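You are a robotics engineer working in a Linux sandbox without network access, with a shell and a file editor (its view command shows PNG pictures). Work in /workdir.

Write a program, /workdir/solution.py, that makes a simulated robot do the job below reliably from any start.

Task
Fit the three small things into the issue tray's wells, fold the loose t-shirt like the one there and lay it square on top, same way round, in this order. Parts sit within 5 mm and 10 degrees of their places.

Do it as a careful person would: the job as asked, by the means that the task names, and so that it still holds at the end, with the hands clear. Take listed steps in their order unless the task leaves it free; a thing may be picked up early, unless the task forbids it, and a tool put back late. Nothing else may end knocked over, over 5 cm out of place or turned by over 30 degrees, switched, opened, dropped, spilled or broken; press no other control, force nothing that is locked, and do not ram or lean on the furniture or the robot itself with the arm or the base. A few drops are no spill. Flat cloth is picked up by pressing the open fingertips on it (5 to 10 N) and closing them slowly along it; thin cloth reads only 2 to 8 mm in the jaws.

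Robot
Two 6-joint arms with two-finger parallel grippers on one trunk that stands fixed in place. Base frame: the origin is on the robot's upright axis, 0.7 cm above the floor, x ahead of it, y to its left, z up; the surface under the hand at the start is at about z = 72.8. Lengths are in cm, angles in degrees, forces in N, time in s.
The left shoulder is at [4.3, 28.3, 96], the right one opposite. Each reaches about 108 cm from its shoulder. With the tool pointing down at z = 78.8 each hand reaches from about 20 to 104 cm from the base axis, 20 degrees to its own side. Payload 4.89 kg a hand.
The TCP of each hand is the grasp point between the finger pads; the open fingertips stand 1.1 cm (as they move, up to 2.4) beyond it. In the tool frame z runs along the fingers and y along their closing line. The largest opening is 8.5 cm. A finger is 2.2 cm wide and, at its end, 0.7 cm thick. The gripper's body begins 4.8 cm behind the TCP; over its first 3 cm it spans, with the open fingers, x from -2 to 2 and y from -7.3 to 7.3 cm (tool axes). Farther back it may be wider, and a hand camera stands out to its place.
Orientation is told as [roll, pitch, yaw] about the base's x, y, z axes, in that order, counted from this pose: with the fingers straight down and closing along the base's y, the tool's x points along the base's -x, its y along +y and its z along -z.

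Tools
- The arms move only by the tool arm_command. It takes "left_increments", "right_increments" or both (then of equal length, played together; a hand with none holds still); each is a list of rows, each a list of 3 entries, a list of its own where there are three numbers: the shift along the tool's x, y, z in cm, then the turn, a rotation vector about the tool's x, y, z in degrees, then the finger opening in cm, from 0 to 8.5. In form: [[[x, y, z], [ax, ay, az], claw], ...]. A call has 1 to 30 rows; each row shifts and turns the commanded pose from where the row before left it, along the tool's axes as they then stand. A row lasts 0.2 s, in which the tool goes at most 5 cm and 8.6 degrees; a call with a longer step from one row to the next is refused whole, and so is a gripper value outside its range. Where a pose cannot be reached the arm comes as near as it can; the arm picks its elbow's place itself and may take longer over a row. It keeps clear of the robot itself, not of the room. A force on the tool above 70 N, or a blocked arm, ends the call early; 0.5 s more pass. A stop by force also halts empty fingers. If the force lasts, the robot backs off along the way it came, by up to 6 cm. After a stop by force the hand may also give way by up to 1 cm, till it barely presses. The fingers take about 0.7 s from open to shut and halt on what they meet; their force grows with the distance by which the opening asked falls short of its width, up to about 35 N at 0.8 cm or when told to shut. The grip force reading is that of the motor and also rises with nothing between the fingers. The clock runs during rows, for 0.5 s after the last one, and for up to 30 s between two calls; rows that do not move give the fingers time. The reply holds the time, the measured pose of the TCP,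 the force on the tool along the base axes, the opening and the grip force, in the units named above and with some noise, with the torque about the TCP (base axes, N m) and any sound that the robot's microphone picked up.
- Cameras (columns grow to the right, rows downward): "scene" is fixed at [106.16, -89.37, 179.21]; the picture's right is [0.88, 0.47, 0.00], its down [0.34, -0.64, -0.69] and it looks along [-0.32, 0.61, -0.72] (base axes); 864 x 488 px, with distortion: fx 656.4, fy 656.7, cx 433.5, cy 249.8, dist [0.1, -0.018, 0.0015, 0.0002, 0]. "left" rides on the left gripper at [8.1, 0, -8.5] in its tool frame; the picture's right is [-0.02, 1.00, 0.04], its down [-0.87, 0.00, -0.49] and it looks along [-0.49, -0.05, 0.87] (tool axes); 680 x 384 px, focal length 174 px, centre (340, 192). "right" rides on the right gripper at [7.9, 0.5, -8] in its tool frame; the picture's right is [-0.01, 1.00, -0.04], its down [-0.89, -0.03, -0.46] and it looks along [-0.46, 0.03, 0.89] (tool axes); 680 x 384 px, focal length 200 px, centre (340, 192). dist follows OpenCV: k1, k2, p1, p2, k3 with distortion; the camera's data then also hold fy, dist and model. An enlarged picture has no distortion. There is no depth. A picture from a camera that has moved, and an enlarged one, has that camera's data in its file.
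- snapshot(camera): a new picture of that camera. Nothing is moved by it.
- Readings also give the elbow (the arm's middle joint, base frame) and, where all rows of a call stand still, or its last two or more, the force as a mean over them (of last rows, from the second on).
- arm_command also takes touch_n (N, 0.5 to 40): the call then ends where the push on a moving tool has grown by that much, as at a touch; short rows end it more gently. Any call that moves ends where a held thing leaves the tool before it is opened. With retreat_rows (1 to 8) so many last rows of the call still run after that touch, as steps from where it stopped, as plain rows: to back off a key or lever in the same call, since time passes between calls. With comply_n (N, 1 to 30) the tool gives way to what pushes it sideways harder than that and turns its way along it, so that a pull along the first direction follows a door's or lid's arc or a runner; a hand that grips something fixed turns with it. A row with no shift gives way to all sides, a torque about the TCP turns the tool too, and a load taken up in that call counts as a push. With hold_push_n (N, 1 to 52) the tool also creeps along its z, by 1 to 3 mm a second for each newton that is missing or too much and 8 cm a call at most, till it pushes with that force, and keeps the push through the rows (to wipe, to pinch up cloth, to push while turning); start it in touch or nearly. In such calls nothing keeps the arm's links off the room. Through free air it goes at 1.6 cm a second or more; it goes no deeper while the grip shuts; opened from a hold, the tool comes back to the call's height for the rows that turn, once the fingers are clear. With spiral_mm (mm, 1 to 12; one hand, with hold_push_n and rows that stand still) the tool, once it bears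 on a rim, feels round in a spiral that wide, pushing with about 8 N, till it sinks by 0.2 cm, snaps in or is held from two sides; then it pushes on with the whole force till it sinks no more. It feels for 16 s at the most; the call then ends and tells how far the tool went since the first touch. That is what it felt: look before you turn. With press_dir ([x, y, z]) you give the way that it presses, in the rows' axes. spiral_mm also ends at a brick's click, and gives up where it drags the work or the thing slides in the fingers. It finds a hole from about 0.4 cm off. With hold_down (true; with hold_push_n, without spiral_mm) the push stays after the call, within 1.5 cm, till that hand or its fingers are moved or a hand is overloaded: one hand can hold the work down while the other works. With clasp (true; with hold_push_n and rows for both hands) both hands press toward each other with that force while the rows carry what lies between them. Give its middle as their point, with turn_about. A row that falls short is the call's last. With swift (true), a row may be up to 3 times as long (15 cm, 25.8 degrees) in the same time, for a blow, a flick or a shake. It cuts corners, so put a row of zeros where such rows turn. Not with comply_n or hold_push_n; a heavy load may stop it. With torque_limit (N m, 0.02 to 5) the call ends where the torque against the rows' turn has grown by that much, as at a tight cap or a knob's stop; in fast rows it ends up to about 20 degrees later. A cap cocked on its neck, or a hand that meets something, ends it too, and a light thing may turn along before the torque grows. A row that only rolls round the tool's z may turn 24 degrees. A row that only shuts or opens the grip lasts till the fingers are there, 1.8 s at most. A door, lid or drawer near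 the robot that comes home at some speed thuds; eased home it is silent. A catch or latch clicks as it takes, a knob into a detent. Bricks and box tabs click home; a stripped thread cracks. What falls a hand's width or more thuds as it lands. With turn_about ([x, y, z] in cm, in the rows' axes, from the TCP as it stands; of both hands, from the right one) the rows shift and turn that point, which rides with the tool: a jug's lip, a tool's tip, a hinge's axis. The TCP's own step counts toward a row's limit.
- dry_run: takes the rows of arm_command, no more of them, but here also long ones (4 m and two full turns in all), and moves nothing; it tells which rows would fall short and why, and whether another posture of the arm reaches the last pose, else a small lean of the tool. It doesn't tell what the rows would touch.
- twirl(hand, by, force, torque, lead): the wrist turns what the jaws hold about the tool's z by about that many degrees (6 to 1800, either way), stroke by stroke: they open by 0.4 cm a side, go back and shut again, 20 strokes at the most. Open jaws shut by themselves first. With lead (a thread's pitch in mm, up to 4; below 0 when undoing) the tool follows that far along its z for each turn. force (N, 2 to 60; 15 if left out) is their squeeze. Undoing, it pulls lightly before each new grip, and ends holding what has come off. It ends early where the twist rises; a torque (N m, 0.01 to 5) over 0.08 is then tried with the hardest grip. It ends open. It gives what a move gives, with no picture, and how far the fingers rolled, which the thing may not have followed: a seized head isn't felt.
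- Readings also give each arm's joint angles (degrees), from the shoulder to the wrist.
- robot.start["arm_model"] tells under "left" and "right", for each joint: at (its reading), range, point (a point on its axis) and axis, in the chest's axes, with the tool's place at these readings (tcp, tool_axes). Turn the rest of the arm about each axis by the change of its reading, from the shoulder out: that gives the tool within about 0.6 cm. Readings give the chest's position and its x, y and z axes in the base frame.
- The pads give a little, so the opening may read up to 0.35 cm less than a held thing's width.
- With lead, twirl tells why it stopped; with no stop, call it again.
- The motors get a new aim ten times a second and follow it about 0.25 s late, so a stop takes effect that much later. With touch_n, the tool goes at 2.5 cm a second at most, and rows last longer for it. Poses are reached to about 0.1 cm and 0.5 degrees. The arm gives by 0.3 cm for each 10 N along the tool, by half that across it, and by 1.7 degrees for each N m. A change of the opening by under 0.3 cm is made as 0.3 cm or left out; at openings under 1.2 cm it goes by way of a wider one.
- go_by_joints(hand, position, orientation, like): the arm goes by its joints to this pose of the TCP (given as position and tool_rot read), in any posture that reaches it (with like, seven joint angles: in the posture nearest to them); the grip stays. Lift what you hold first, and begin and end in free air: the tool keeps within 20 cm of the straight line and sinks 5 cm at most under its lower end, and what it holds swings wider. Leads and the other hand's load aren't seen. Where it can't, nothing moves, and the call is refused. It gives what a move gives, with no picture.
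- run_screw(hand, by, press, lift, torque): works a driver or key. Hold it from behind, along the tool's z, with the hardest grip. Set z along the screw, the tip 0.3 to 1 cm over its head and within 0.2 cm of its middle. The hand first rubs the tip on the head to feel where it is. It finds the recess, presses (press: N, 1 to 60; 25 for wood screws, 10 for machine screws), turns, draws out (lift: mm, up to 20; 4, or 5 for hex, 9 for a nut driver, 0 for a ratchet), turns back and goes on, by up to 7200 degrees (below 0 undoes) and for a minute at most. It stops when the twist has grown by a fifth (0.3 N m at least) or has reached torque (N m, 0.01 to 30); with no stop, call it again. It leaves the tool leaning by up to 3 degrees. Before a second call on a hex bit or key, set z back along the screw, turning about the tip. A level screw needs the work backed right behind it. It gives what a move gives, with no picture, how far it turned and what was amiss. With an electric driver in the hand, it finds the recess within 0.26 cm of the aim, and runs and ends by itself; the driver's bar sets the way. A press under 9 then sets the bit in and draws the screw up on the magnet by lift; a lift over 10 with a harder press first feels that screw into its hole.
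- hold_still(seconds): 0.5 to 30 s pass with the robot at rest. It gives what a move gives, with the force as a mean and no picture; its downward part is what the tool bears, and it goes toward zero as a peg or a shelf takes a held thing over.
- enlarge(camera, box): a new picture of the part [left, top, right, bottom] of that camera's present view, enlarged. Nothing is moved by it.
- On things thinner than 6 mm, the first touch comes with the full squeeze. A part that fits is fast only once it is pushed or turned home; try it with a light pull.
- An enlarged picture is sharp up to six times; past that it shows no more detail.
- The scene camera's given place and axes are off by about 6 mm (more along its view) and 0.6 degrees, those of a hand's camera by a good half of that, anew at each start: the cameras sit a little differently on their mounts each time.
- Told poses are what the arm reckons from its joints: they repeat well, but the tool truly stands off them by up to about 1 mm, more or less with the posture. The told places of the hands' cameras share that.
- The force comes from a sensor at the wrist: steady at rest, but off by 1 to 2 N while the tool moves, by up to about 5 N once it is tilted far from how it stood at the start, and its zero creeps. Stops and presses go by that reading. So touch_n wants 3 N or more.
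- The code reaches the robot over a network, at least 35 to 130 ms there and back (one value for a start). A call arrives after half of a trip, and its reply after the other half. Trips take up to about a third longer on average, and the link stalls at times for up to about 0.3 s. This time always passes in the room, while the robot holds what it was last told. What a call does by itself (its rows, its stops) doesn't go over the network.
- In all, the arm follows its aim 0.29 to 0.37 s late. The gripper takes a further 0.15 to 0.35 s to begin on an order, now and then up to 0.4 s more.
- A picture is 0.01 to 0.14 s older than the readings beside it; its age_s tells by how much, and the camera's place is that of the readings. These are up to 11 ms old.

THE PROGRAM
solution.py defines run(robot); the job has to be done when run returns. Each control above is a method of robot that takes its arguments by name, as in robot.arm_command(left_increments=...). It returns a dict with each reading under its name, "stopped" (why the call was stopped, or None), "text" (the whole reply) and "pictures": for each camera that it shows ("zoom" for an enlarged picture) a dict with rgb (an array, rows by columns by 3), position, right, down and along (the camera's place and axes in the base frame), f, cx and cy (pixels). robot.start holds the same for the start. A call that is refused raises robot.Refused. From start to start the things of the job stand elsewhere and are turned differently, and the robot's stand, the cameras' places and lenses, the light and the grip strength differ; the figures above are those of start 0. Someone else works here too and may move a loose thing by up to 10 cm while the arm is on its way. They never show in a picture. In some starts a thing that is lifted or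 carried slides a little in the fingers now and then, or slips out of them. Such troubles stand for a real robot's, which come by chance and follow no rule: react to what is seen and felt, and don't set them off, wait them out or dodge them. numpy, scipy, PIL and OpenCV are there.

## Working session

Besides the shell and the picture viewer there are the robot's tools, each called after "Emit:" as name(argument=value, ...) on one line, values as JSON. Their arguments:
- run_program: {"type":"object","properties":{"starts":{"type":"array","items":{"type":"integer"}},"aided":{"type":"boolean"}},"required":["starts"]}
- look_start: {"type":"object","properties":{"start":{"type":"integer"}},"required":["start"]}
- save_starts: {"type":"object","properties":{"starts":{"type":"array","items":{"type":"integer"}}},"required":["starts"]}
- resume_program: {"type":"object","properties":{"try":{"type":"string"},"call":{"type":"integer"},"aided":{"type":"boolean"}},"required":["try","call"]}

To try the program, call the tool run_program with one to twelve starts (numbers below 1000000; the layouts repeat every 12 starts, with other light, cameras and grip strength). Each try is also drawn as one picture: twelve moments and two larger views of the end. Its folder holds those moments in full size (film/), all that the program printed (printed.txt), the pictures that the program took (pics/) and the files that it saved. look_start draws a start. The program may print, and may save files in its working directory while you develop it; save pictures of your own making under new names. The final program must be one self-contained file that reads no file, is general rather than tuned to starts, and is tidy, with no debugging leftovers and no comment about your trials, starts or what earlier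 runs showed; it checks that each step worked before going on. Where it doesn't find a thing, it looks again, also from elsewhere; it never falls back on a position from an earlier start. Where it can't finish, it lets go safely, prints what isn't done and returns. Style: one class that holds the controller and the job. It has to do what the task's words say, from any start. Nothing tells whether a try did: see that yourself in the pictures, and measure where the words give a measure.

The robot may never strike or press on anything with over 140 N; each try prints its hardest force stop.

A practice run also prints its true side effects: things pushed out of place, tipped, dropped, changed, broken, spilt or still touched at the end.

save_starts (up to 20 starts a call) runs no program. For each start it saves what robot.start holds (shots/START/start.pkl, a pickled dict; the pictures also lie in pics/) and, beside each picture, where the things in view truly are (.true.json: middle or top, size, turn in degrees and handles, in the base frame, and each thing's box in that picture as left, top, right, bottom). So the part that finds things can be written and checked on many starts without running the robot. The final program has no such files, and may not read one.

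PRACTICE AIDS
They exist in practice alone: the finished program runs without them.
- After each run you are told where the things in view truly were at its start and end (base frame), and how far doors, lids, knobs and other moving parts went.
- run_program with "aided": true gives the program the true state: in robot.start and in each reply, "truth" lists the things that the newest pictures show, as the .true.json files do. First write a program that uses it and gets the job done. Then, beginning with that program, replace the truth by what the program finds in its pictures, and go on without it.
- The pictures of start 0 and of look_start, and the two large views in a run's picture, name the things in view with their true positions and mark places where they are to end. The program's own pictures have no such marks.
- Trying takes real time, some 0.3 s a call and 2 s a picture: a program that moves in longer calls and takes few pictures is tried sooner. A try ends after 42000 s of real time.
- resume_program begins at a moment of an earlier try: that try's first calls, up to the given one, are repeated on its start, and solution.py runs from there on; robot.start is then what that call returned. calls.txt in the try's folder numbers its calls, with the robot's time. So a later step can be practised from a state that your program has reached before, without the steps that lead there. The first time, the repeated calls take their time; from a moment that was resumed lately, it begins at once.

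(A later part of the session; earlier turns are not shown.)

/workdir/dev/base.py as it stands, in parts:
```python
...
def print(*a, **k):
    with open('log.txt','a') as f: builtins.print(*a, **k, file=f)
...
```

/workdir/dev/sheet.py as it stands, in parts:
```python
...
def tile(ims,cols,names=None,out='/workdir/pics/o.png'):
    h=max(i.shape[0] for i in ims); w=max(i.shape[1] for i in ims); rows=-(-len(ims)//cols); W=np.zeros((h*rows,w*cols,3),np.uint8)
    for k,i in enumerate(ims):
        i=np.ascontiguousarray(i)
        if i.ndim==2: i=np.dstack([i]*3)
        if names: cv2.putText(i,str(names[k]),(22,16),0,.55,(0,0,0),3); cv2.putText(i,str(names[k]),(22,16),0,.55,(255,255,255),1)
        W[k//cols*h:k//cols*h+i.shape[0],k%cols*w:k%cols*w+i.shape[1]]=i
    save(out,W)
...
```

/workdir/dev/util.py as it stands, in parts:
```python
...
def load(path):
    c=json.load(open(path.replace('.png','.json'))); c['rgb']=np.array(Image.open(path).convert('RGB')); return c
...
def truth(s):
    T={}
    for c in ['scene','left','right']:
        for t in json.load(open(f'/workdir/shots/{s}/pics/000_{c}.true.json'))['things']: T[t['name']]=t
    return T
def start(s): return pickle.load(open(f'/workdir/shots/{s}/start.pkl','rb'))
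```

View /workdir/start0/pics/000_scene.png

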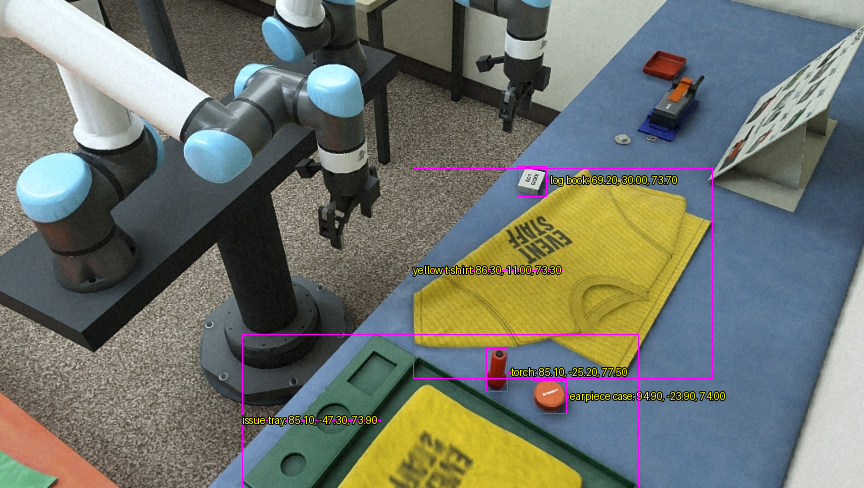

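```bash
cd /workdir && ls runs/010_start38 runs/010_start38/pics | head -120; cat runs/010_start38/log.txt | cut -c1-220 | head -230
```

```text
runs/010_start38:
calls.txt
film
film.png
log.txt
pics
printed.txt
solution.py

runs/010_start38/pics:
000_left.json
000_left.png
000_right.json
000_right.png
000_scene.json
000_scene.png
002_scene.json
002_scene.png
003_left.json
003_left.png
004_right.json
004_right.png
008_right.json
008_right.png
012_right.json
012_right.png
015_right.json
015_right.png
020_right.json
020_right.png
023_right.json
023_right.png
027_right.json
027_right.png
030_right.json
030_right.png
034_right.json
034_right.png
037_right.json
037_right.png
041_right.json
041_right.png
044_right.json
044_right.png
048_right.json
048_right.png
049_scene.json
049_scene.png
054_scene.json
054_scene.png
056_scene.json
056_scene.png
061_zoom.json
061_zoom.png
062_scene.json
062_scene.png
070_scene.json
070_scene.png
071_left.json
071_left.png
072_right.json
072_right.png
079_scene.json
079_scene.png
081_scene.json
081_scene.png
083_scene.json
083_scene.png
085_scene.json
085_scene.png
088_zoom.json
088_zoom.png
089_scene.json
089_scene.png
096_zoom.json
096_zoom.png
097_scene.json
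097_scene.png
098_scene.json
098_scene.png
099_left.json
099_left.png
100_right.json
100_right.png
[   1.2 t=1.7] move stop=None 
     l [71.96, 22.0, 117.97] [0.0, 0.0, 0.1] F[-0.3, -0.1, -0.1] w8.52 g0.1 cmd[ 72.  22. 118.] 
     r [71.97, -40.0, 111.95] [0.0, 0.0, 0.0] F[0.2, 0.0, -0.2] w8.52 g0.1 cmd[ 72. -40. 112.]
[   4.7 t=4.8] move stop=None 
     l [54.95, 59.93, 109.92] [-0.2, -0.2, 0.1] F[-0.1, -0.1, 0.2] w8.52 g0.0 cmd[ 55.  60. 110.]
[   6.2 t=6.9] hover torch stop=None 
     r [82.85, -30.38, 92.87] [-0.1, 0.3, 8.4] F[-0.2, -0.2, 0.3] w5.28 g0.1 cmd[ 82.9  -30.4   92.87]
[   7.9 t=8.3] move stop=None 
     r [82.88, -30.38, 80.92] [-0.1, 0.2, 8.4] F[0.1, -0.1, 0.0] w5.28 g0.1 cmd[ 82.9  -30.4   80.87]
[   9.5 t=10.2] grip stop=None 
     r [82.88, -30.39, 80.9] [-0.1, 0.2, 8.9] F[0.1, 0.0, 0.0] w2.64 g38.8 cmd[ 82.9  -30.4   80.87]
[  10.6 t=11.4] move stop=stopped in row 3 (right hand): the held thing left the tool; the commanded pose is now the measured one 
     r [82.88, -30.4, 92.86] [-0.1, -0.2, 8.9] F[0.4, -0.3, -0.1] w1.79 g0.1 cmd[ 82.9  -30.4   92.87]
[  13.5 t=14.8] via stop=None 
     r [58.39, -59.44, 83.03] [-0.1, 0.0, 8.9] F[-0.3, 0.2, 0.0] w1.79 g0.0 cmd[ 58.17 -59.29  83.07]
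[([83.0, -30.4, 78.1], -96.0, 0)] [ 58.17273937 -59.28885497  73.5       ]
[  17.4 t=17.1] seat stop=None 
     r [58.37, -59.41, 80.83] [-0.1, -0.1, 8.9] F[0.3, -0.1, 0.2] w1.79 g0.1 cmd[ 58.17 -59.29  80.87]
seat height -0.04493042380899226
[  18.2 t=18.4] open stop=None 
     r [58.37, -59.41, 80.84] [-0.1, -0.1, 8.9] F[0.2, 0.2, 0.3] w4.0 g0.0 cmd[ 58.17 -59.29  80.87]
[  19.2 t=19.9] move stop=None 
     r [58.33, -59.39, 93.83] [-0.2, -0.1, 8.9] F[0.2, 0.4, -0.8] w4.0 g0.0 cmd[ 58.17 -59.29  93.87]
[([83.0, -30.4, 78.1], -96.0, 0)] [ 58.17273937 -59.28885497  73.5       ]
[  23.4 t=25.0] hover log book stop=None 
     r [66.57, 19.93, 88.08] [-0.2, 0.2, 91.3] F[-0.2, -0.4, -0.4] w7.51 g0.0 cmd[66.8  20.   88.21]
[  25.3 t=26.4] move stop=None 
     r [66.65, 19.89, 76.03] [-0.1, 0.2, 91.3] F[0.4, 0.0, 0.2] w7.51 g0.1 cmd[66.8  20.   76.21]
[  26.5 t=27.9] grip stop=None 
     r [66.65, 19.89, 76.05] [-0.1, 0.2, 91.3] F[0.3, -0.3, 1.0] w5.01 g37.4 cmd[66.8  20.   76.21]
[  27.8 t=29.2] move stop=None 
     r [66.58, 19.93, 88.09] [-0.1, 0.2, 91.3] F[0.1, -0.7, -0.8] w5.01 g37.9 cmd[66.8  20.   88.21]
[  32.9 t=33.5] via stop=None 
     r [61.52, -38.74, 78.44] [-0.4, 0.2, 81.8] F[-0.3, 0.1, -0.3] w5.01 g37.6 cmd[ 61.38 -38.54  78.41]
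[([61.5, -38.6, 76.2], -98.0, 1)] [ 61.37861881 -38.53500384  73.5       ]
[  35.7 t=35.5] seat stop=stopped in row 7 (right hand): the force on the tool changed by as much as was asked; the commanded pose now lies on the row's line, as far along as the tool got 
     r [61.51, -38.68, 77.27] [-0.3, 0.2, 81.8] F[0.1, 0.3, 0.8] w5.01 g38.2 cmd[ 61.38 -38.54  76.21]
seat height 1.064638462982245
[  36.7 t=36.8] open stop=None 
     r [61.51, -38.68, 77.27] [-0.3, 0.1, 81.7] F[-0.1, 0.2, 0.4] w6.2 g0.1 cmd[ 61.51 -38.68  77.27]
[  37.6 t=38.1] move stop=None 
     r [61.3, -38.51, 89.22] [-0.4, 0.2, 81.7] F[0.2, 0.1, -0.6] w6.2 g0.1 cmd[ 61.38 -38.54  89.21]
[([61.5, -38.6, 75.0], -98.0, 0)] [ 61.37861881 -38.53500384  73.5       ]
[  40.3 t=41.0] hover earpiece case stop=None 
     r [89.66, -24.51, 88.27] [-0.3, -0.2, 11.8] F[0.3, -0.6, 0.3] w7.88 g0.0 cmd[ 89.8  -24.7   88.23]
[  42.0 t=42.4] move stop=None 
     r [89.76, -24.54, 76.25] [-0.3, -0.1, 11.9] F[0.4, 0.0, -0.3] w7.88 g0.1 cmd[ 89.8  -24.7   76.23]
[  43.3 t=43.9] grip stop=None 
     r [89.76, -24.54, 76.24] [-0.3, -0.2, 11.9] F[0.3, -0.1, 0.5] w5.4 g37.4 cmd[ 89.8  -24.7   76.23]
[  44.6 t=45.2] move stop=None 
     r [89.7, -24.52, 88.22] [-0.3, -0.1, 11.9] F[0.1, -0.2, -0.9] w5.4 g36.9 cmd[ 89.8  -24.7   88.23]
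[  48.6 t=48.6] via stop=None 
     r [59.68, -49.43, 78.39] [-0.3, -0.1, 11.9] F[0.6, 0.0, 0.3] w5.36 g36.4 cmd[ 59.7  -49.41  78.43]
[([59.8, -49.4, 76.8], -102.0, 0)] [ 59.69934862 -49.40606872  73.5       ]
[  53.4 t=50.6] seat stop=stopped in row 7 (right hand): the force on the tool changed by as much as was asked; the commanded pose now lies on the row's line, as far along as the tool got 
     r [59.73, -49.42, 77.14] [-0.2, -0.1, 11.9] F[0.1, -0.2, 0.6] w5.36 g37.0 cmd[ 59.7  -49.41  76.23]
seat height 0.9095934802032843
[  55.6 t=51.9] open stop=None 
     r [59.73, -49.42, 77.14] [-0.2, -0.1, 11.9] F[-0.1, 0.0, 0.0] w6.6 g0.0 cmd[ 59.73 -49.42  77.14]
[  56.7 t=53.4] move stop=None 
     r [59.65, -49.4, 89.24] [-0.3, -0.2, 11.9] F[0.5, -0.3, -0.3] w6.6 g0.1 cmd[ 59.7  -49.41  89.23]
[([59.8, -49.4, 75.3], -101.0, 0)] [ 59.69934862 -49.40606872  73.5       ]
  SEE start {'oc': [[16.6, 86.0, 0.2], [16.6, 36.3, 0.2], [-17.0, 21.5, 0.3], [10.2, 87.9, 0.3]], 'neck': [8.9, 49.4, 0.6], 'co': [[-19.5, 20.7, 0.3], [16.6, 36.3, 0.2], [16.6, 86.0, 0.2], [-14.6, 85.8, 1.3]]} top 2.1 0.
[  74.1 t=57.8] to pinch stop=None 
     l [101.74, 15.59, 76.9] [0.0, -22.6, -30.8] F[1.1, 0.1, -1.7] w3.04 g0.0 cmd[101.72  15.63  76.9 ] 
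     r [82.77, -17.28, 76.54] [-0.2, 0.0, -30.8] F[0.7, 0.1, -0.6] w4.64 g0.0 cmd[ 82.9  -17.4   76.49]
[ 439.5 t=65.7] pinch stop=None 
     l [102.14, 15.3, 76.46] [0.0, -23.0, -31.0] F[-0.5, -1.6, 8.2] w0.33 g31.0 cmd[101.72  15.63  76.9 ] 
     r [82.87, -17.19, 76.15] [0.4, -0.5, -30.7] F[2.4, 3.4, 7.7] w0.4 g11.0 cmd[ 82.9  -17.4   76.49]
PINCH {'left': 3, 'right': 4.5} 7 {'left': 0.33, 'right': 0.4}
[ 559.9 t=68.8] carry stop=None 
     l [73.49, 30.37, 101.56] [0.1, -0.1, -8.5] F[0.0, -0.8, -0.5] w0.33 g30.5 cmd[ 73.54  30.36 101.9 ] 
     r [67.89, -4.96, 101.71] [0.0, 0.0, -8.3] F[0.6, 0.1, -0.6] w0.36 g9.8 cmd[ 68.1   -4.82 101.9 ]
  SEE raised {'oc': [[17.6, 84.1, 0.1], [15.5, 35.8, 0.2], [-19.7, 41.6, 10.2], [-16.0, 79.5, 11.2]], 'neck': [-16.4, 61.4, 21.0], 'co': [[15.5, 35.8, 0.2], [17.6, 84.1, 0.1], [-22.6, 89.2, 7.5], [-21.6, 35.6, 8.1]]} top
[ 627.8 t=70.8] carry stop=None 
     l [53.73, 33.42, 97.5] [0.1, -0.1, -8.5] F[-0.4, -0.6, -0.1] w0.33 g30.5 cmd[53.77 33.41 97.9 ] 
     r [48.14, -1.99, 97.63] [-0.2, -0.4, -8.4] F[0.8, 0.3, -0.5] w0.36 g9.6 cmd[48.34 -1.77 97.9 ]
  SEE pulled {'oc': [[3.9, 85.5, 0.2], [3.1, 37.2, 0.2], [-36.3, 41.9, 6.8], [-33.5, 79.9, 8.4]], 'neck': [-36.3, 61.4, 17.1], 'co': [[-37.0, 35.9, 5.4], [3.1, 37.2, 0.2], [3.9, 85.5, 0.2], [-39.6, 89.5, 4.1]]} top 23.1 
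[ 766.2 t=74.6] carry stop=None 
     l [92.07, 26.71, 77.57] [0.1, -0.1, -8.6] F[-0.9, 0.3, -0.1] w0.33 g30.6 cmd[92.12 26.69 77.9 ] 
     r [86.55, -8.57, 77.8] [-0.2, -0.2, -8.4] F[0.1, -0.1, -0.4] w0.36 g9.9 cmd[86.69 -8.5  77.9 ]
[ 817.8 t=76.9] let go stop=None 
     l [92.08, 26.75, 89.54] [0.1, -0.1, -8.6] F[-0.1, -0.2, -0.6] w3.0 g0.0 cmd[92.12 26.69 89.9 ] 
     r [86.54, -8.58, 89.76] [-0.2, -0.2, -8.4] F[0.4, -0.4, -0.4] w2.96 g0.1 cmd[86.69 -8.5  89.9 ]
[ 821.2 t=80.5] over stop=None 
     l [76.13, 7.91, 113.17] [-0.1, -7.9, -8.4] F[0.1, 0.1, -0.5] w8.52 g0.0 cmd[ 76.12   7.76 113.5 ] 
     r [77.12, -51.1, 109.4] [0.0, -12.1, -8.5] F[0.3, -0.2, -0.3] w8.52 g0.1 cmd[ 77.15 -51.09 109.5 ]
  SEE H1 {'oc': [[4.1, 85.5, 0.2], [3.8, 37.4, 0.2], [-15.6, 38.9, 1.1], [-12.8, 79.1, 0.5]], 'neck': [2.5, 61.3, 0.7], 'co': [[-28.2, 36.0, 0.4], [3.8, 37.4, 0.2], [4.1, 85.5, 0.2], [-28.6, 85.6, 1.1]]} top 3.7 0.48 {}
line [-0.52849996 47.99577218] [-26.3         47.99577218]
[ 826.1 t=83.2] to rim stop=None 
     r [73.87, -33.23, 76.7] [-0.1, -0.2, -8.6] F[0.0, -0.5, 0.3] w2.6 g0.0 cmd[ 73.85 -33.13  76.8 ]
[ 829.2 t=84.7] rim stop=None 
     r [73.84, -33.14, 76.7] [0.0, -0.1, -8.7] F[0.4, 2.8, 0.1] w0.4 g40.8 cmd[ 73.85 -33.13  76.8 ]
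[ 838.0 t=88.8] slide stop=None 
     r [62.35, -17.63, 76.7] [-0.3, -0.6, -7.9] F[4.4, -7.5, 0.9] w0.4 g40.5 cmd[ 62.15 -17.15  76.8 ]
[ 844.1 t=92.2] let go stop=None 
     r [62.09, -17.38, 88.62] [0.0, -0.1, -8.6] F[0.3, 0.0, -0.6] w2.2 g0.0 cmd[ 62.15 -17.15  88.8 ]
[ 846.1 t=95.2] move stop=None 
     r [65.13, -37.26, 109.36] [-0.1, -8.3, -8.4] F[0.2, 0.2, -0.3] w6.04 g0.2 cmd[ 65.14 -37.09 109.5 ]
TRAY [-13.4  13.7   1.1] 0.7811627343854468 [-8.7 13.8  1.3] {'torch': ([-4.3, 33.2, 4.6], 0)}
[ 850.5 t=98.2] move stop=None 
     l [59.45, 6.31, 93.15] [-0.2, -10.0, -8.4] F[0.2, 0.1, -0.8] w6.01 g0.0 cmd[59.4   6.29 93.5 ]
[ 867.0 t=101.5] to pinch stop=None 
     r [87.87, -4.25, 76.32] [-0.1, -0.1, -8.6] F[0.6, -0.5, 0.6] w6.04 g0.1 cmd[87.9  -4.19 76.5 ] 
     l [62.51, -0.28, 76.17] [0.0, 0.0, -8.4] F[0.7, 0.1, 0.8] w6.01 g0.2 cmd[62.44 -0.25 76.5 ]
[1082.8 t=106.2] pinch stop=None 
     r [87.86, -4.21, 76.33] [-0.1, -0.3, -8.5] F[-0.4, 0.4, 8.2] w0.68 g28.1 cmd[87.9  -4.19 76.5 ] 
     l [62.55, -0.26, 76.34] [0.0, -0.4, -8.4] F[0.9, 0.1, 7.7] w0.72 g28.3 cmd[62.44 -0.25 76.5 ]
PINCH {'right': 6, 'left': 6} 7 {'right': 0.68, 'left': 0.72}
[1283.6 t=110.5] carry stop=None 
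     r [84.74, -10.33, 127.97] [15.9, -25.3, -11.8] F[-0.2, 0.0, -1.0] w0.68 g27.9 cmd[ 84.9  -10.4  128.13] 
     l [60.02, -5.73, 128.08] [-4.1, -6.1, -8.3] F[1.2, 0.0, -1.0] w0.72 g28.4 cmd[ 60.01  -5.78 128.02]
  SEE lifted {'oc': [[2.6, 40.0, 16.9], [3.1, 39.8, 45.0], [-9.5, 39.8, 33.4], [-8.9, 43.6, 7.1]], 'neck': [2.8, 41.5, 42.9], 'co': [[4.2, 40.7, 50.9], [4.6, 41.2, 35.2], [-28.4, 47.2, 19.0], [-28.0, 37.2, 43.7]]} top 55
[1459.3 t=114.7] carry stop=None 
     r [83.31, -46.06, 130.04] [1.8, -19.3, -8.0] F[-1.0, 0.1, -0.2] w0.68 g28.0 cmd[ 83.35 -46.12 130.13] 
     l [57.34, -40.72, 129.78] [-51.8, -33.1, 8.5] F[4.5, 0.1, -5.3] w0.68 g25.2 cmd[ 57.23 -40.78 129.67]
  SEE up {'oc': [[5.3, 7.4, 18.7], [6.7, 4.1, 46.7], [-7.6, 2.7, 36.5], [-6.9, 9.4, 9.2]], 'neck': [6.2, 6.1, 44.4], 'co': [[-21.9, -1.2, 48.6], [8.3, 5.4, 52.3], [5.8, 8.0, 37.6], [-26.4, 8.5, 21.7]]} top 57.7 0.08 {}
[1727.4 t=119.0] carry stop=None 
     r [87.46, -22.21, 101.81] [-0.1, -0.2, -7.8] F[-0.4, 0.0, -0.7] w0.68 g27.7 cmd[ 87.52 -22.1  101.9 ] 
     l [61.75, -18.44, 101.98] [-0.4, 0.0, -8.0] F[0.7, -0.4, -0.6] w0.64 g24.5 cmd[ 61.7  -18.47 101.9 ]
  SEE flap laid {'oc': [[4.6, 15.7, 2.5], [6.3, 29.3, 17.7], [-6.4, 27.2, 6.5], [-7.1, 8.5, 3.2]], 'neck': [5.9, 31.9, 15.8], 'co': [[-21.8, 15.5, 2.7], [4.6, 15.7, 2.5], [7.7, 32.1, 8.0], [-26.5, 32.3, 13.7]]} top 28.7 
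[1950.8 t=122.6] carry stop=None 
     r [83.8, -49.78, 81.46] [0.0, -0.2, -7.7] F[-1.0, 0.2, -0.1] w0.68 g28.2 cmd[ 83.65 -49.63  81.4 ] 
     l [57.34, -45.04, 81.85] [-22.8, -17.1, -4.1] F[2.7, 0.7, -1.5] w0.64 g23.9 cmd[ 57.25 -45.02  81.63]
  SEE laid {'oc': [[4.6, 15.6, 2.5], [6.7, 8.2, 2.5], [-6.3, 19.0, 3.3], [-7.0, 8.3, 2.4]], 'neck': [6.5, 12.1, 3.1], 'co': [[-26.4, 1.6, 4.6], [6.3, 1.4, 5.0], [5.5, 26.5, 2.5], [-27.3, 25.7, 5.2]]} top 8.5 0.26 {}
[2051.9 t=125.2] let go stop=None 
     l [56.97, -44.37, 93.79] [-23.1, -17.5, -4.5] F[2.0, 0.5, -1.6] w4.04 g0.0 cmd[ 56.87 -44.37  93.63] 
     r [83.76, -49.77, 93.41] [-0.1, -0.2, -7.8] F[0.4, -0.1, -0.5] w4.0 g0.0 cmd[ 83.65 -49.63  93.4 ]
[2054.6 t=128.7] over stop=None 
     r [66.01, -35.58, 111.39] [-0.3, -12.3, -8.6] F[0.4, -0.4, -0.5] w8.52 g0.0 cmd[ 66.05 -35.49 111.5 ] 
     l [67.02, 21.38, 103.61] [-0.3, -20.2, -29.7] F[0.3, -0.1, -1.0] w8.52 g0.0 cmd[ 67.08  21.3  103.5 ]
  SEE H2 {'oc': [[4.6, 15.6, 2.5], [6.7, 8.3, 2.5], [-6.3, 19.0, 3.3], [-7.0, 8.3, 2.4]], 'neck': [6.4, 12.1, 3.1], 'co': [[-25.7, 0.2, 5.1], [6.1, -0.8, 3.1], [5.5, 26.5, 2.4], [-27.3, 25.8, 5.2]]} top 6.4 0.27 {}
[2064.3 t=131.5] to rim stop=None 
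     r [62.55, -17.5, 76.68] [-0.1, -0.3, -8.7] F[0.4, -0.6, -0.1] w2.6 g0.0 cmd[ 62.55 -17.28  76.8 ]
[2087.2 t=133.0] rim stop=None 
     r [62.52, -17.63, 76.64] [-0.2, -0.3, -8.0] F[-0.6, -3.6, 0.1] w0.4 g41.2 cmd[ 62.55 -17.28  76.8 ]
[2111.9 t=137.1] slide stop=None 
     r [73.74, -32.74, 76.62] [0.1, 0.0, -10.2] F[-2.4, 6.4, -0.1] w0.4 g41.0 cmd[ 73.9  -32.78  76.8 ]
[2148.1 t=139.7] let go stop=None 
     r [73.93, -33.03, 88.7] [-0.1, -0.5, -9.3] F[0.4, -0.3, -0.2] w2.2 g0.0 cmd[ 73.9  -32.78  88.8 ]
[2150.0 t=142.7] over stop=None 
     r [77.1, -51.11, 111.5] [-0.3, -12.2, -8.7] F[0.1, 0.1, -0.4] w8.48 g0.2 cmd[ 77.15 -51.09 111.5 ]
  SEE end {'oc': [[17.2, 0.9, 2.5], [18.9, -6.5, 2.5], [6.5, 4.9, 3.3], [5.2, -5.7, 2.4]], 'neck': [18.9, -2.6, 3.1], 'co': [[17.9, -15.5, 3.1], [18.7, 11.7, 2.4], [-14.1, 12.8, 5.2], [-13.9, -12.9, 5.1]]} top 6.4 0.28 {
TRAY [-0.8 -0.   1.1] -2.218837265614553 [ 3.8 -0.1  1.3] {'torch': ([-4.3, 33.2, 4.6], 0)}
```

```bash
cd /workdir && python dev/sheet.py top 010 2 -32 30 -25 25 7 4 4 && grep -h "SEE end" runs/010_start*/log.txt | cut -c1-400
```

```text
  SEE end {'oc': [[20.2, -0.8, 2.4], [19.3, -7.6, 2.4], [8.9, 4.0, 3.3], [9.6, -5.7, 2.5]], 'neck': [19.9, -2.2, 3.4], 'co': [[19.5, -15.0, 3.0], [20.6, 10.8, 3.7], [-10.2, 12.8, 4.4], [-12.4, -12.2, 5.5]]} top 6.6 0.26 {}
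  SEE end {'oc': [[17.3, -1.5, 2.5], [18.2, -7.8, 2.5], [5.7, 3.4, 3.8], [6.6, -3.4, 2.4]], 'neck': [18.3, -1.5, 3.6], 'co': [[18.0, -14.7, 3.6], [18.6, 10.6, 3.0], [-8.1, 13.0, 4.6], [-13.7, -12.6, 5.0]]} top 8.7 0.25 {}
  SEE end {'oc': [[15.7, -1.9, 2.5], [16.2, -5.6, 2.5], [5.0, 5.5, 3.5], [5.6, -6.3, 2.5]], 'neck': [17.7, -2.1, 2.7], 'co': [[16.1, -14.5, 4.6], [17.7, 12.3, 3.4], [-13.2, 10.7, 7.1], [-14.4, -13.0, 4.6]]} top 9.1 0.26 {}
  SEE end {'oc': [[17.2, 0.9, 2.5], [18.9, -6.5, 2.5], [6.5, 4.9, 3.3], [5.2, -5.7, 2.4]], 'neck': [18.9, -2.6, 3.1], 'co': [[17.9, -15.5, 3.1], [18.7, 11.7, 2.4], [-14.1, 12.8, 5.2], [-13.9, -12.9, 5.1]]} top 6.4 0.28 {}
  SEE end {'oc': [[15.0, 0.7, 2.5], [15.5, -6.6, 2.5], [4.6, 4.3, 3.3], [2.5, -6.6, 2.3]], 'neck': [16.9, -1.2, 3.1], 'co': [[-15.6, -12.5, 5.0], [14.7, -14.3, 3.6], [16.3, 12.3, 4.2], [-16.3, 12.7, 3.4]]} top 6.8 0.27 {}
  SEE end {'oc': [[17.0, -2.2, 2.4], [18.3, -7.5, 2.4], [7.6, 0.3, 3.3], [5.7, -7.5, 2.4]], 'neck': [18.4, -1.9, 3.2], 'co': [[-12.9, -13.4, 6.2], [16.4, -16.1, 2.9], [18.0, 12.2, 2.6], [-13.7, 10.2, 6.2]]} top 7.8 0.26 {}
  SEE end {'oc': [[2.1, -6.7, 2.9], [-1.9, 6.5, 4.2], [5.3, 7.1, 2.9], [5.0, -4.9, 2.4]], 'neck': [17.7, -1.2, 2.5], 'co': [[16.7, -13.9, 3.9], [17.5, 13.0, 3.3], [-17.6, 12.9, 4.7], [-14.3, -12.1, 3.0]]} top 8.7 0.28 {}
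  SEE end {'oc': [[16.5, 0.9, 2.4], [17.9, -4.7, 2.5], [6.2, 4.7, 3.3], [5.8, -5.9, 2.4]], 'neck': [18.6, -1.7, 3.0], 'co': [[17.6, -14.1, 3.0], [17.5, 12.7, 4.3], [-14.4, 13.1, 4.6], [-15.0, -12.8, 5.2]]} top 6.6 0.28 {}
```

View /workdir/pics/o.png

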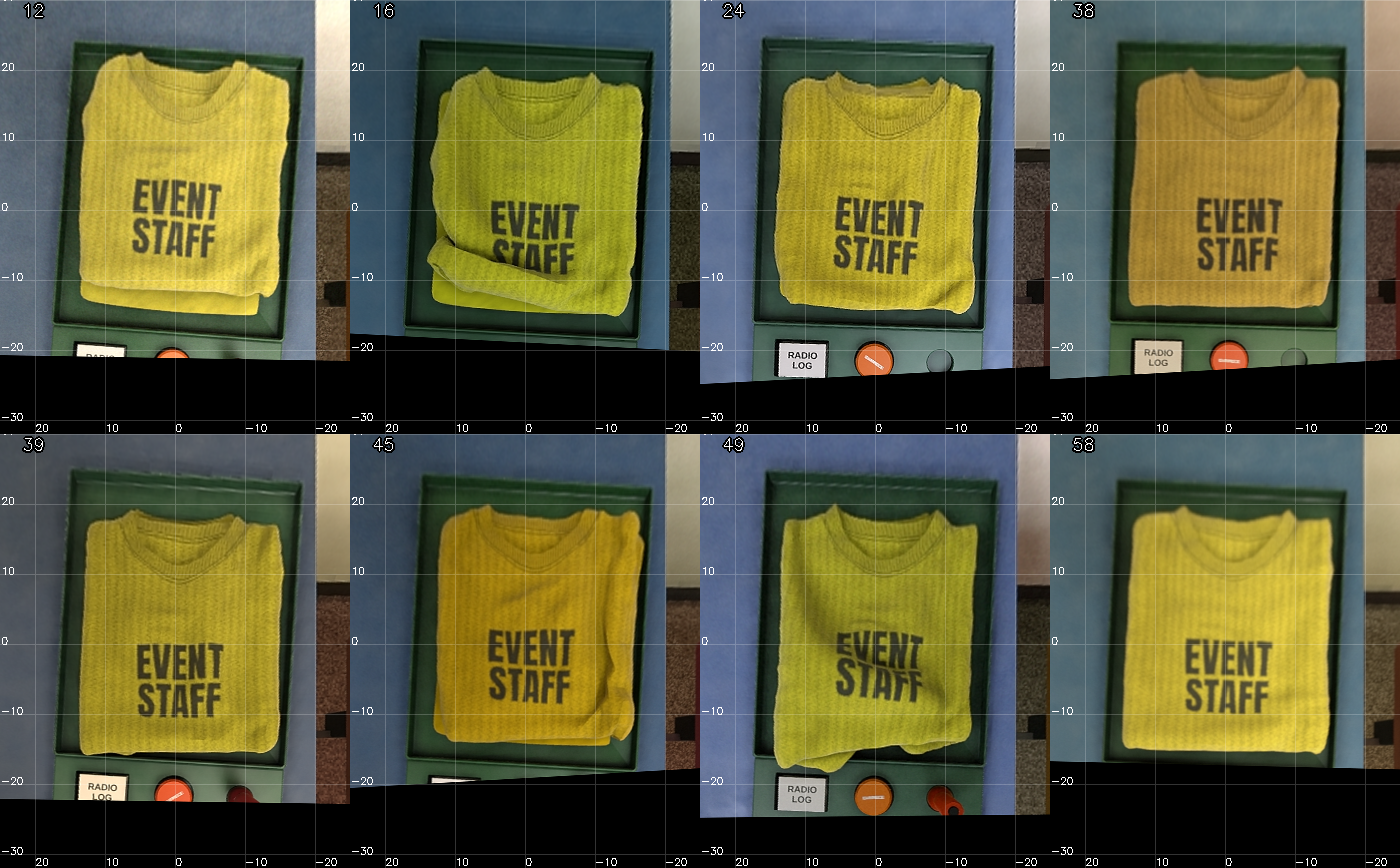

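```bash
cd /workdir && cat > /tmp/a.py <<'E'
import sys; sys.path.insert(0,'dev')
from util import *
from scipy.spatial.transform import Rotation as Rot
D=np.diag([-1.,1,-1])
for h in('left','right'):
    A=[];keys=set();sh=set()
    for s in range(60):
        S=start(s); c=S['pictures'][h]; R=Rot.from_euler('xyz',S[h+'_tool_rot'],degrees=True).as_matrix()@D
        p=R.T@(np.array(c['position'])-S[h+'_position']); a=R.T@c['along']; r=R.T@c['right']
        A.append([*p,np.degrees(np.arctan2(-a[0],a[2])),np.degrees(np.arcsin(a[1])),np.degrees(np.arcsin(r[0])),c['f'],c['cx'],c['cy'],*S[h+'_position']]); keys|=set(c); sh.add(c['rgb'].shape)
    A=np.array(A); print(h,keys,sh); print(A.min(0).round(1)); print(A.max(0).round(1))
S=start(0); print(S['arm_model']['right'])
for k,v in truth(0).items(): print(k,{a:b for a,b in v.items() if a not in('name','box')})
E
python /tmp/a.py; python - <<'E'
import sys; sys.path.insert(0,'/workdir/dev')
from sheet import *
fs=['010_start38/pics/004_right','010_start38/pics/003_left','010_start38/pics/008_right','010_start38/pics/023_right','010_start38/pics/030_right','010_start24/pics/037_right']
tile([load('/workdir/runs/'+f+'.png')['rgb'] for f in fs],2)
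E
```

```text
left {'position', 'right', 'cx', 'cy', 'age_s', 'rgb', 'along', 'f', 'down'} {(384, 680, 3)}
[  7.4  -0.6  -8.5  20.5  -3.9  -6.7 160.  340.  192.   52.1   8.2  96.6]
[  8.7   0.6  -7.8  30.6   4.    6.1 202.6 340.  192.   71.4  33.5 107.5]
right {'position', 'right', 'cx', 'cy', 'age_s', 'rgb', 'along', 'f', 'down'} {(384, 680, 3)}
[  7.4  -0.6  -8.5  20.7  -3.7  -6.5 159.8 340.  192.   36.9 -64.3  96.6]
[  8.5   0.6  -7.9  30.4   4.    6.5 202.6 340.  192.   70.9 -17.  108. ]
{'at': [6.05, 6.89, 0.0, 108.55, 115.49, 89.96, 6.04], 'range': [[-170.0, 170.0], [-95.0, 112.0], [0.0, 0.0], [2.0, 164.0], [-66.0, 273.0], [-170.0, 170.0], [-175.0, 175.0]], 'point': [[6.0, -42.0, 0.0], [4.55, -28.28, 0.0], [4.55, -28.28, 0.0], [11.0, -40.77, 42.19], [46.2, -37.04, 25.35], [44.86, -24.41, 25.35], [54.81, -23.35, 15.36]], 'axis': [[0.0, 0.0, 1.0], [-0.1053, 0.9944, 0.0], [0.0, 0.0, 0.0], [-0.1053, 0.9944, 0.0], [0.1053, -0.9944, 0.0], [-0.9944, -0.1053, -0.0008], [0.0008, 0.0007, -1.0]], 'slides': [False, False, False, False, False, False, False], 'tcp': [54.82, -23.34, 1.16], 'tool_axes': [[-1.0, -0.0001, -0.0008], [-0.0001, 1.0, 0.0007], [0.0008, 0.0007, -1.0]]}
log book {'centre': [69.2, 30.0, 73.7], 'size': [7.5, 5.0, 1.8], 'yaw': -82.0, 'tilt': 0, 'foot_top_z': [72.8, 74.6]}
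earpiece case {'centre': [94.9, -23.9, 74.0], 'size': [5.4, 5.4, 2.4], 'yaw': -130.0, 'tilt': 0, 'foot_top_z': [72.8, 75.2]}
torch {'centre': [85.1, -25.2, 77.5], 'size': [3.6, 3.6, 9.3], 'yaw': -109.0, 'tilt': 0, 'foot_top_z': [72.8, 82.1]}
yellow t-shirt {'centre': [86.3, 11.0, 73.3], 'corners': [[67.7, -24.9, 73.2], [105.1, -12.9, 73.0], [110.0, 36.6, 73.0], [79.0, 39.4, 74.2]], 'top_z': 74.9, 'own_corners': [[110.0, 36.6, 73.0], [105.1, -12.9, 73.0], [70.3, -24.4, 73.1], [103.9, 39.1, 73.1]], 'lies_open': 0.61, 'neck': [98.7, 1.0, 73.4]}
issue tray {'centre': [85.1, -47.3, 73.9], 'size': [35.0, 53.0, 2.2], 'yaw': -96.0, 'tilt': 0, 'foot_top_z': [72.8, 75.0]}
```

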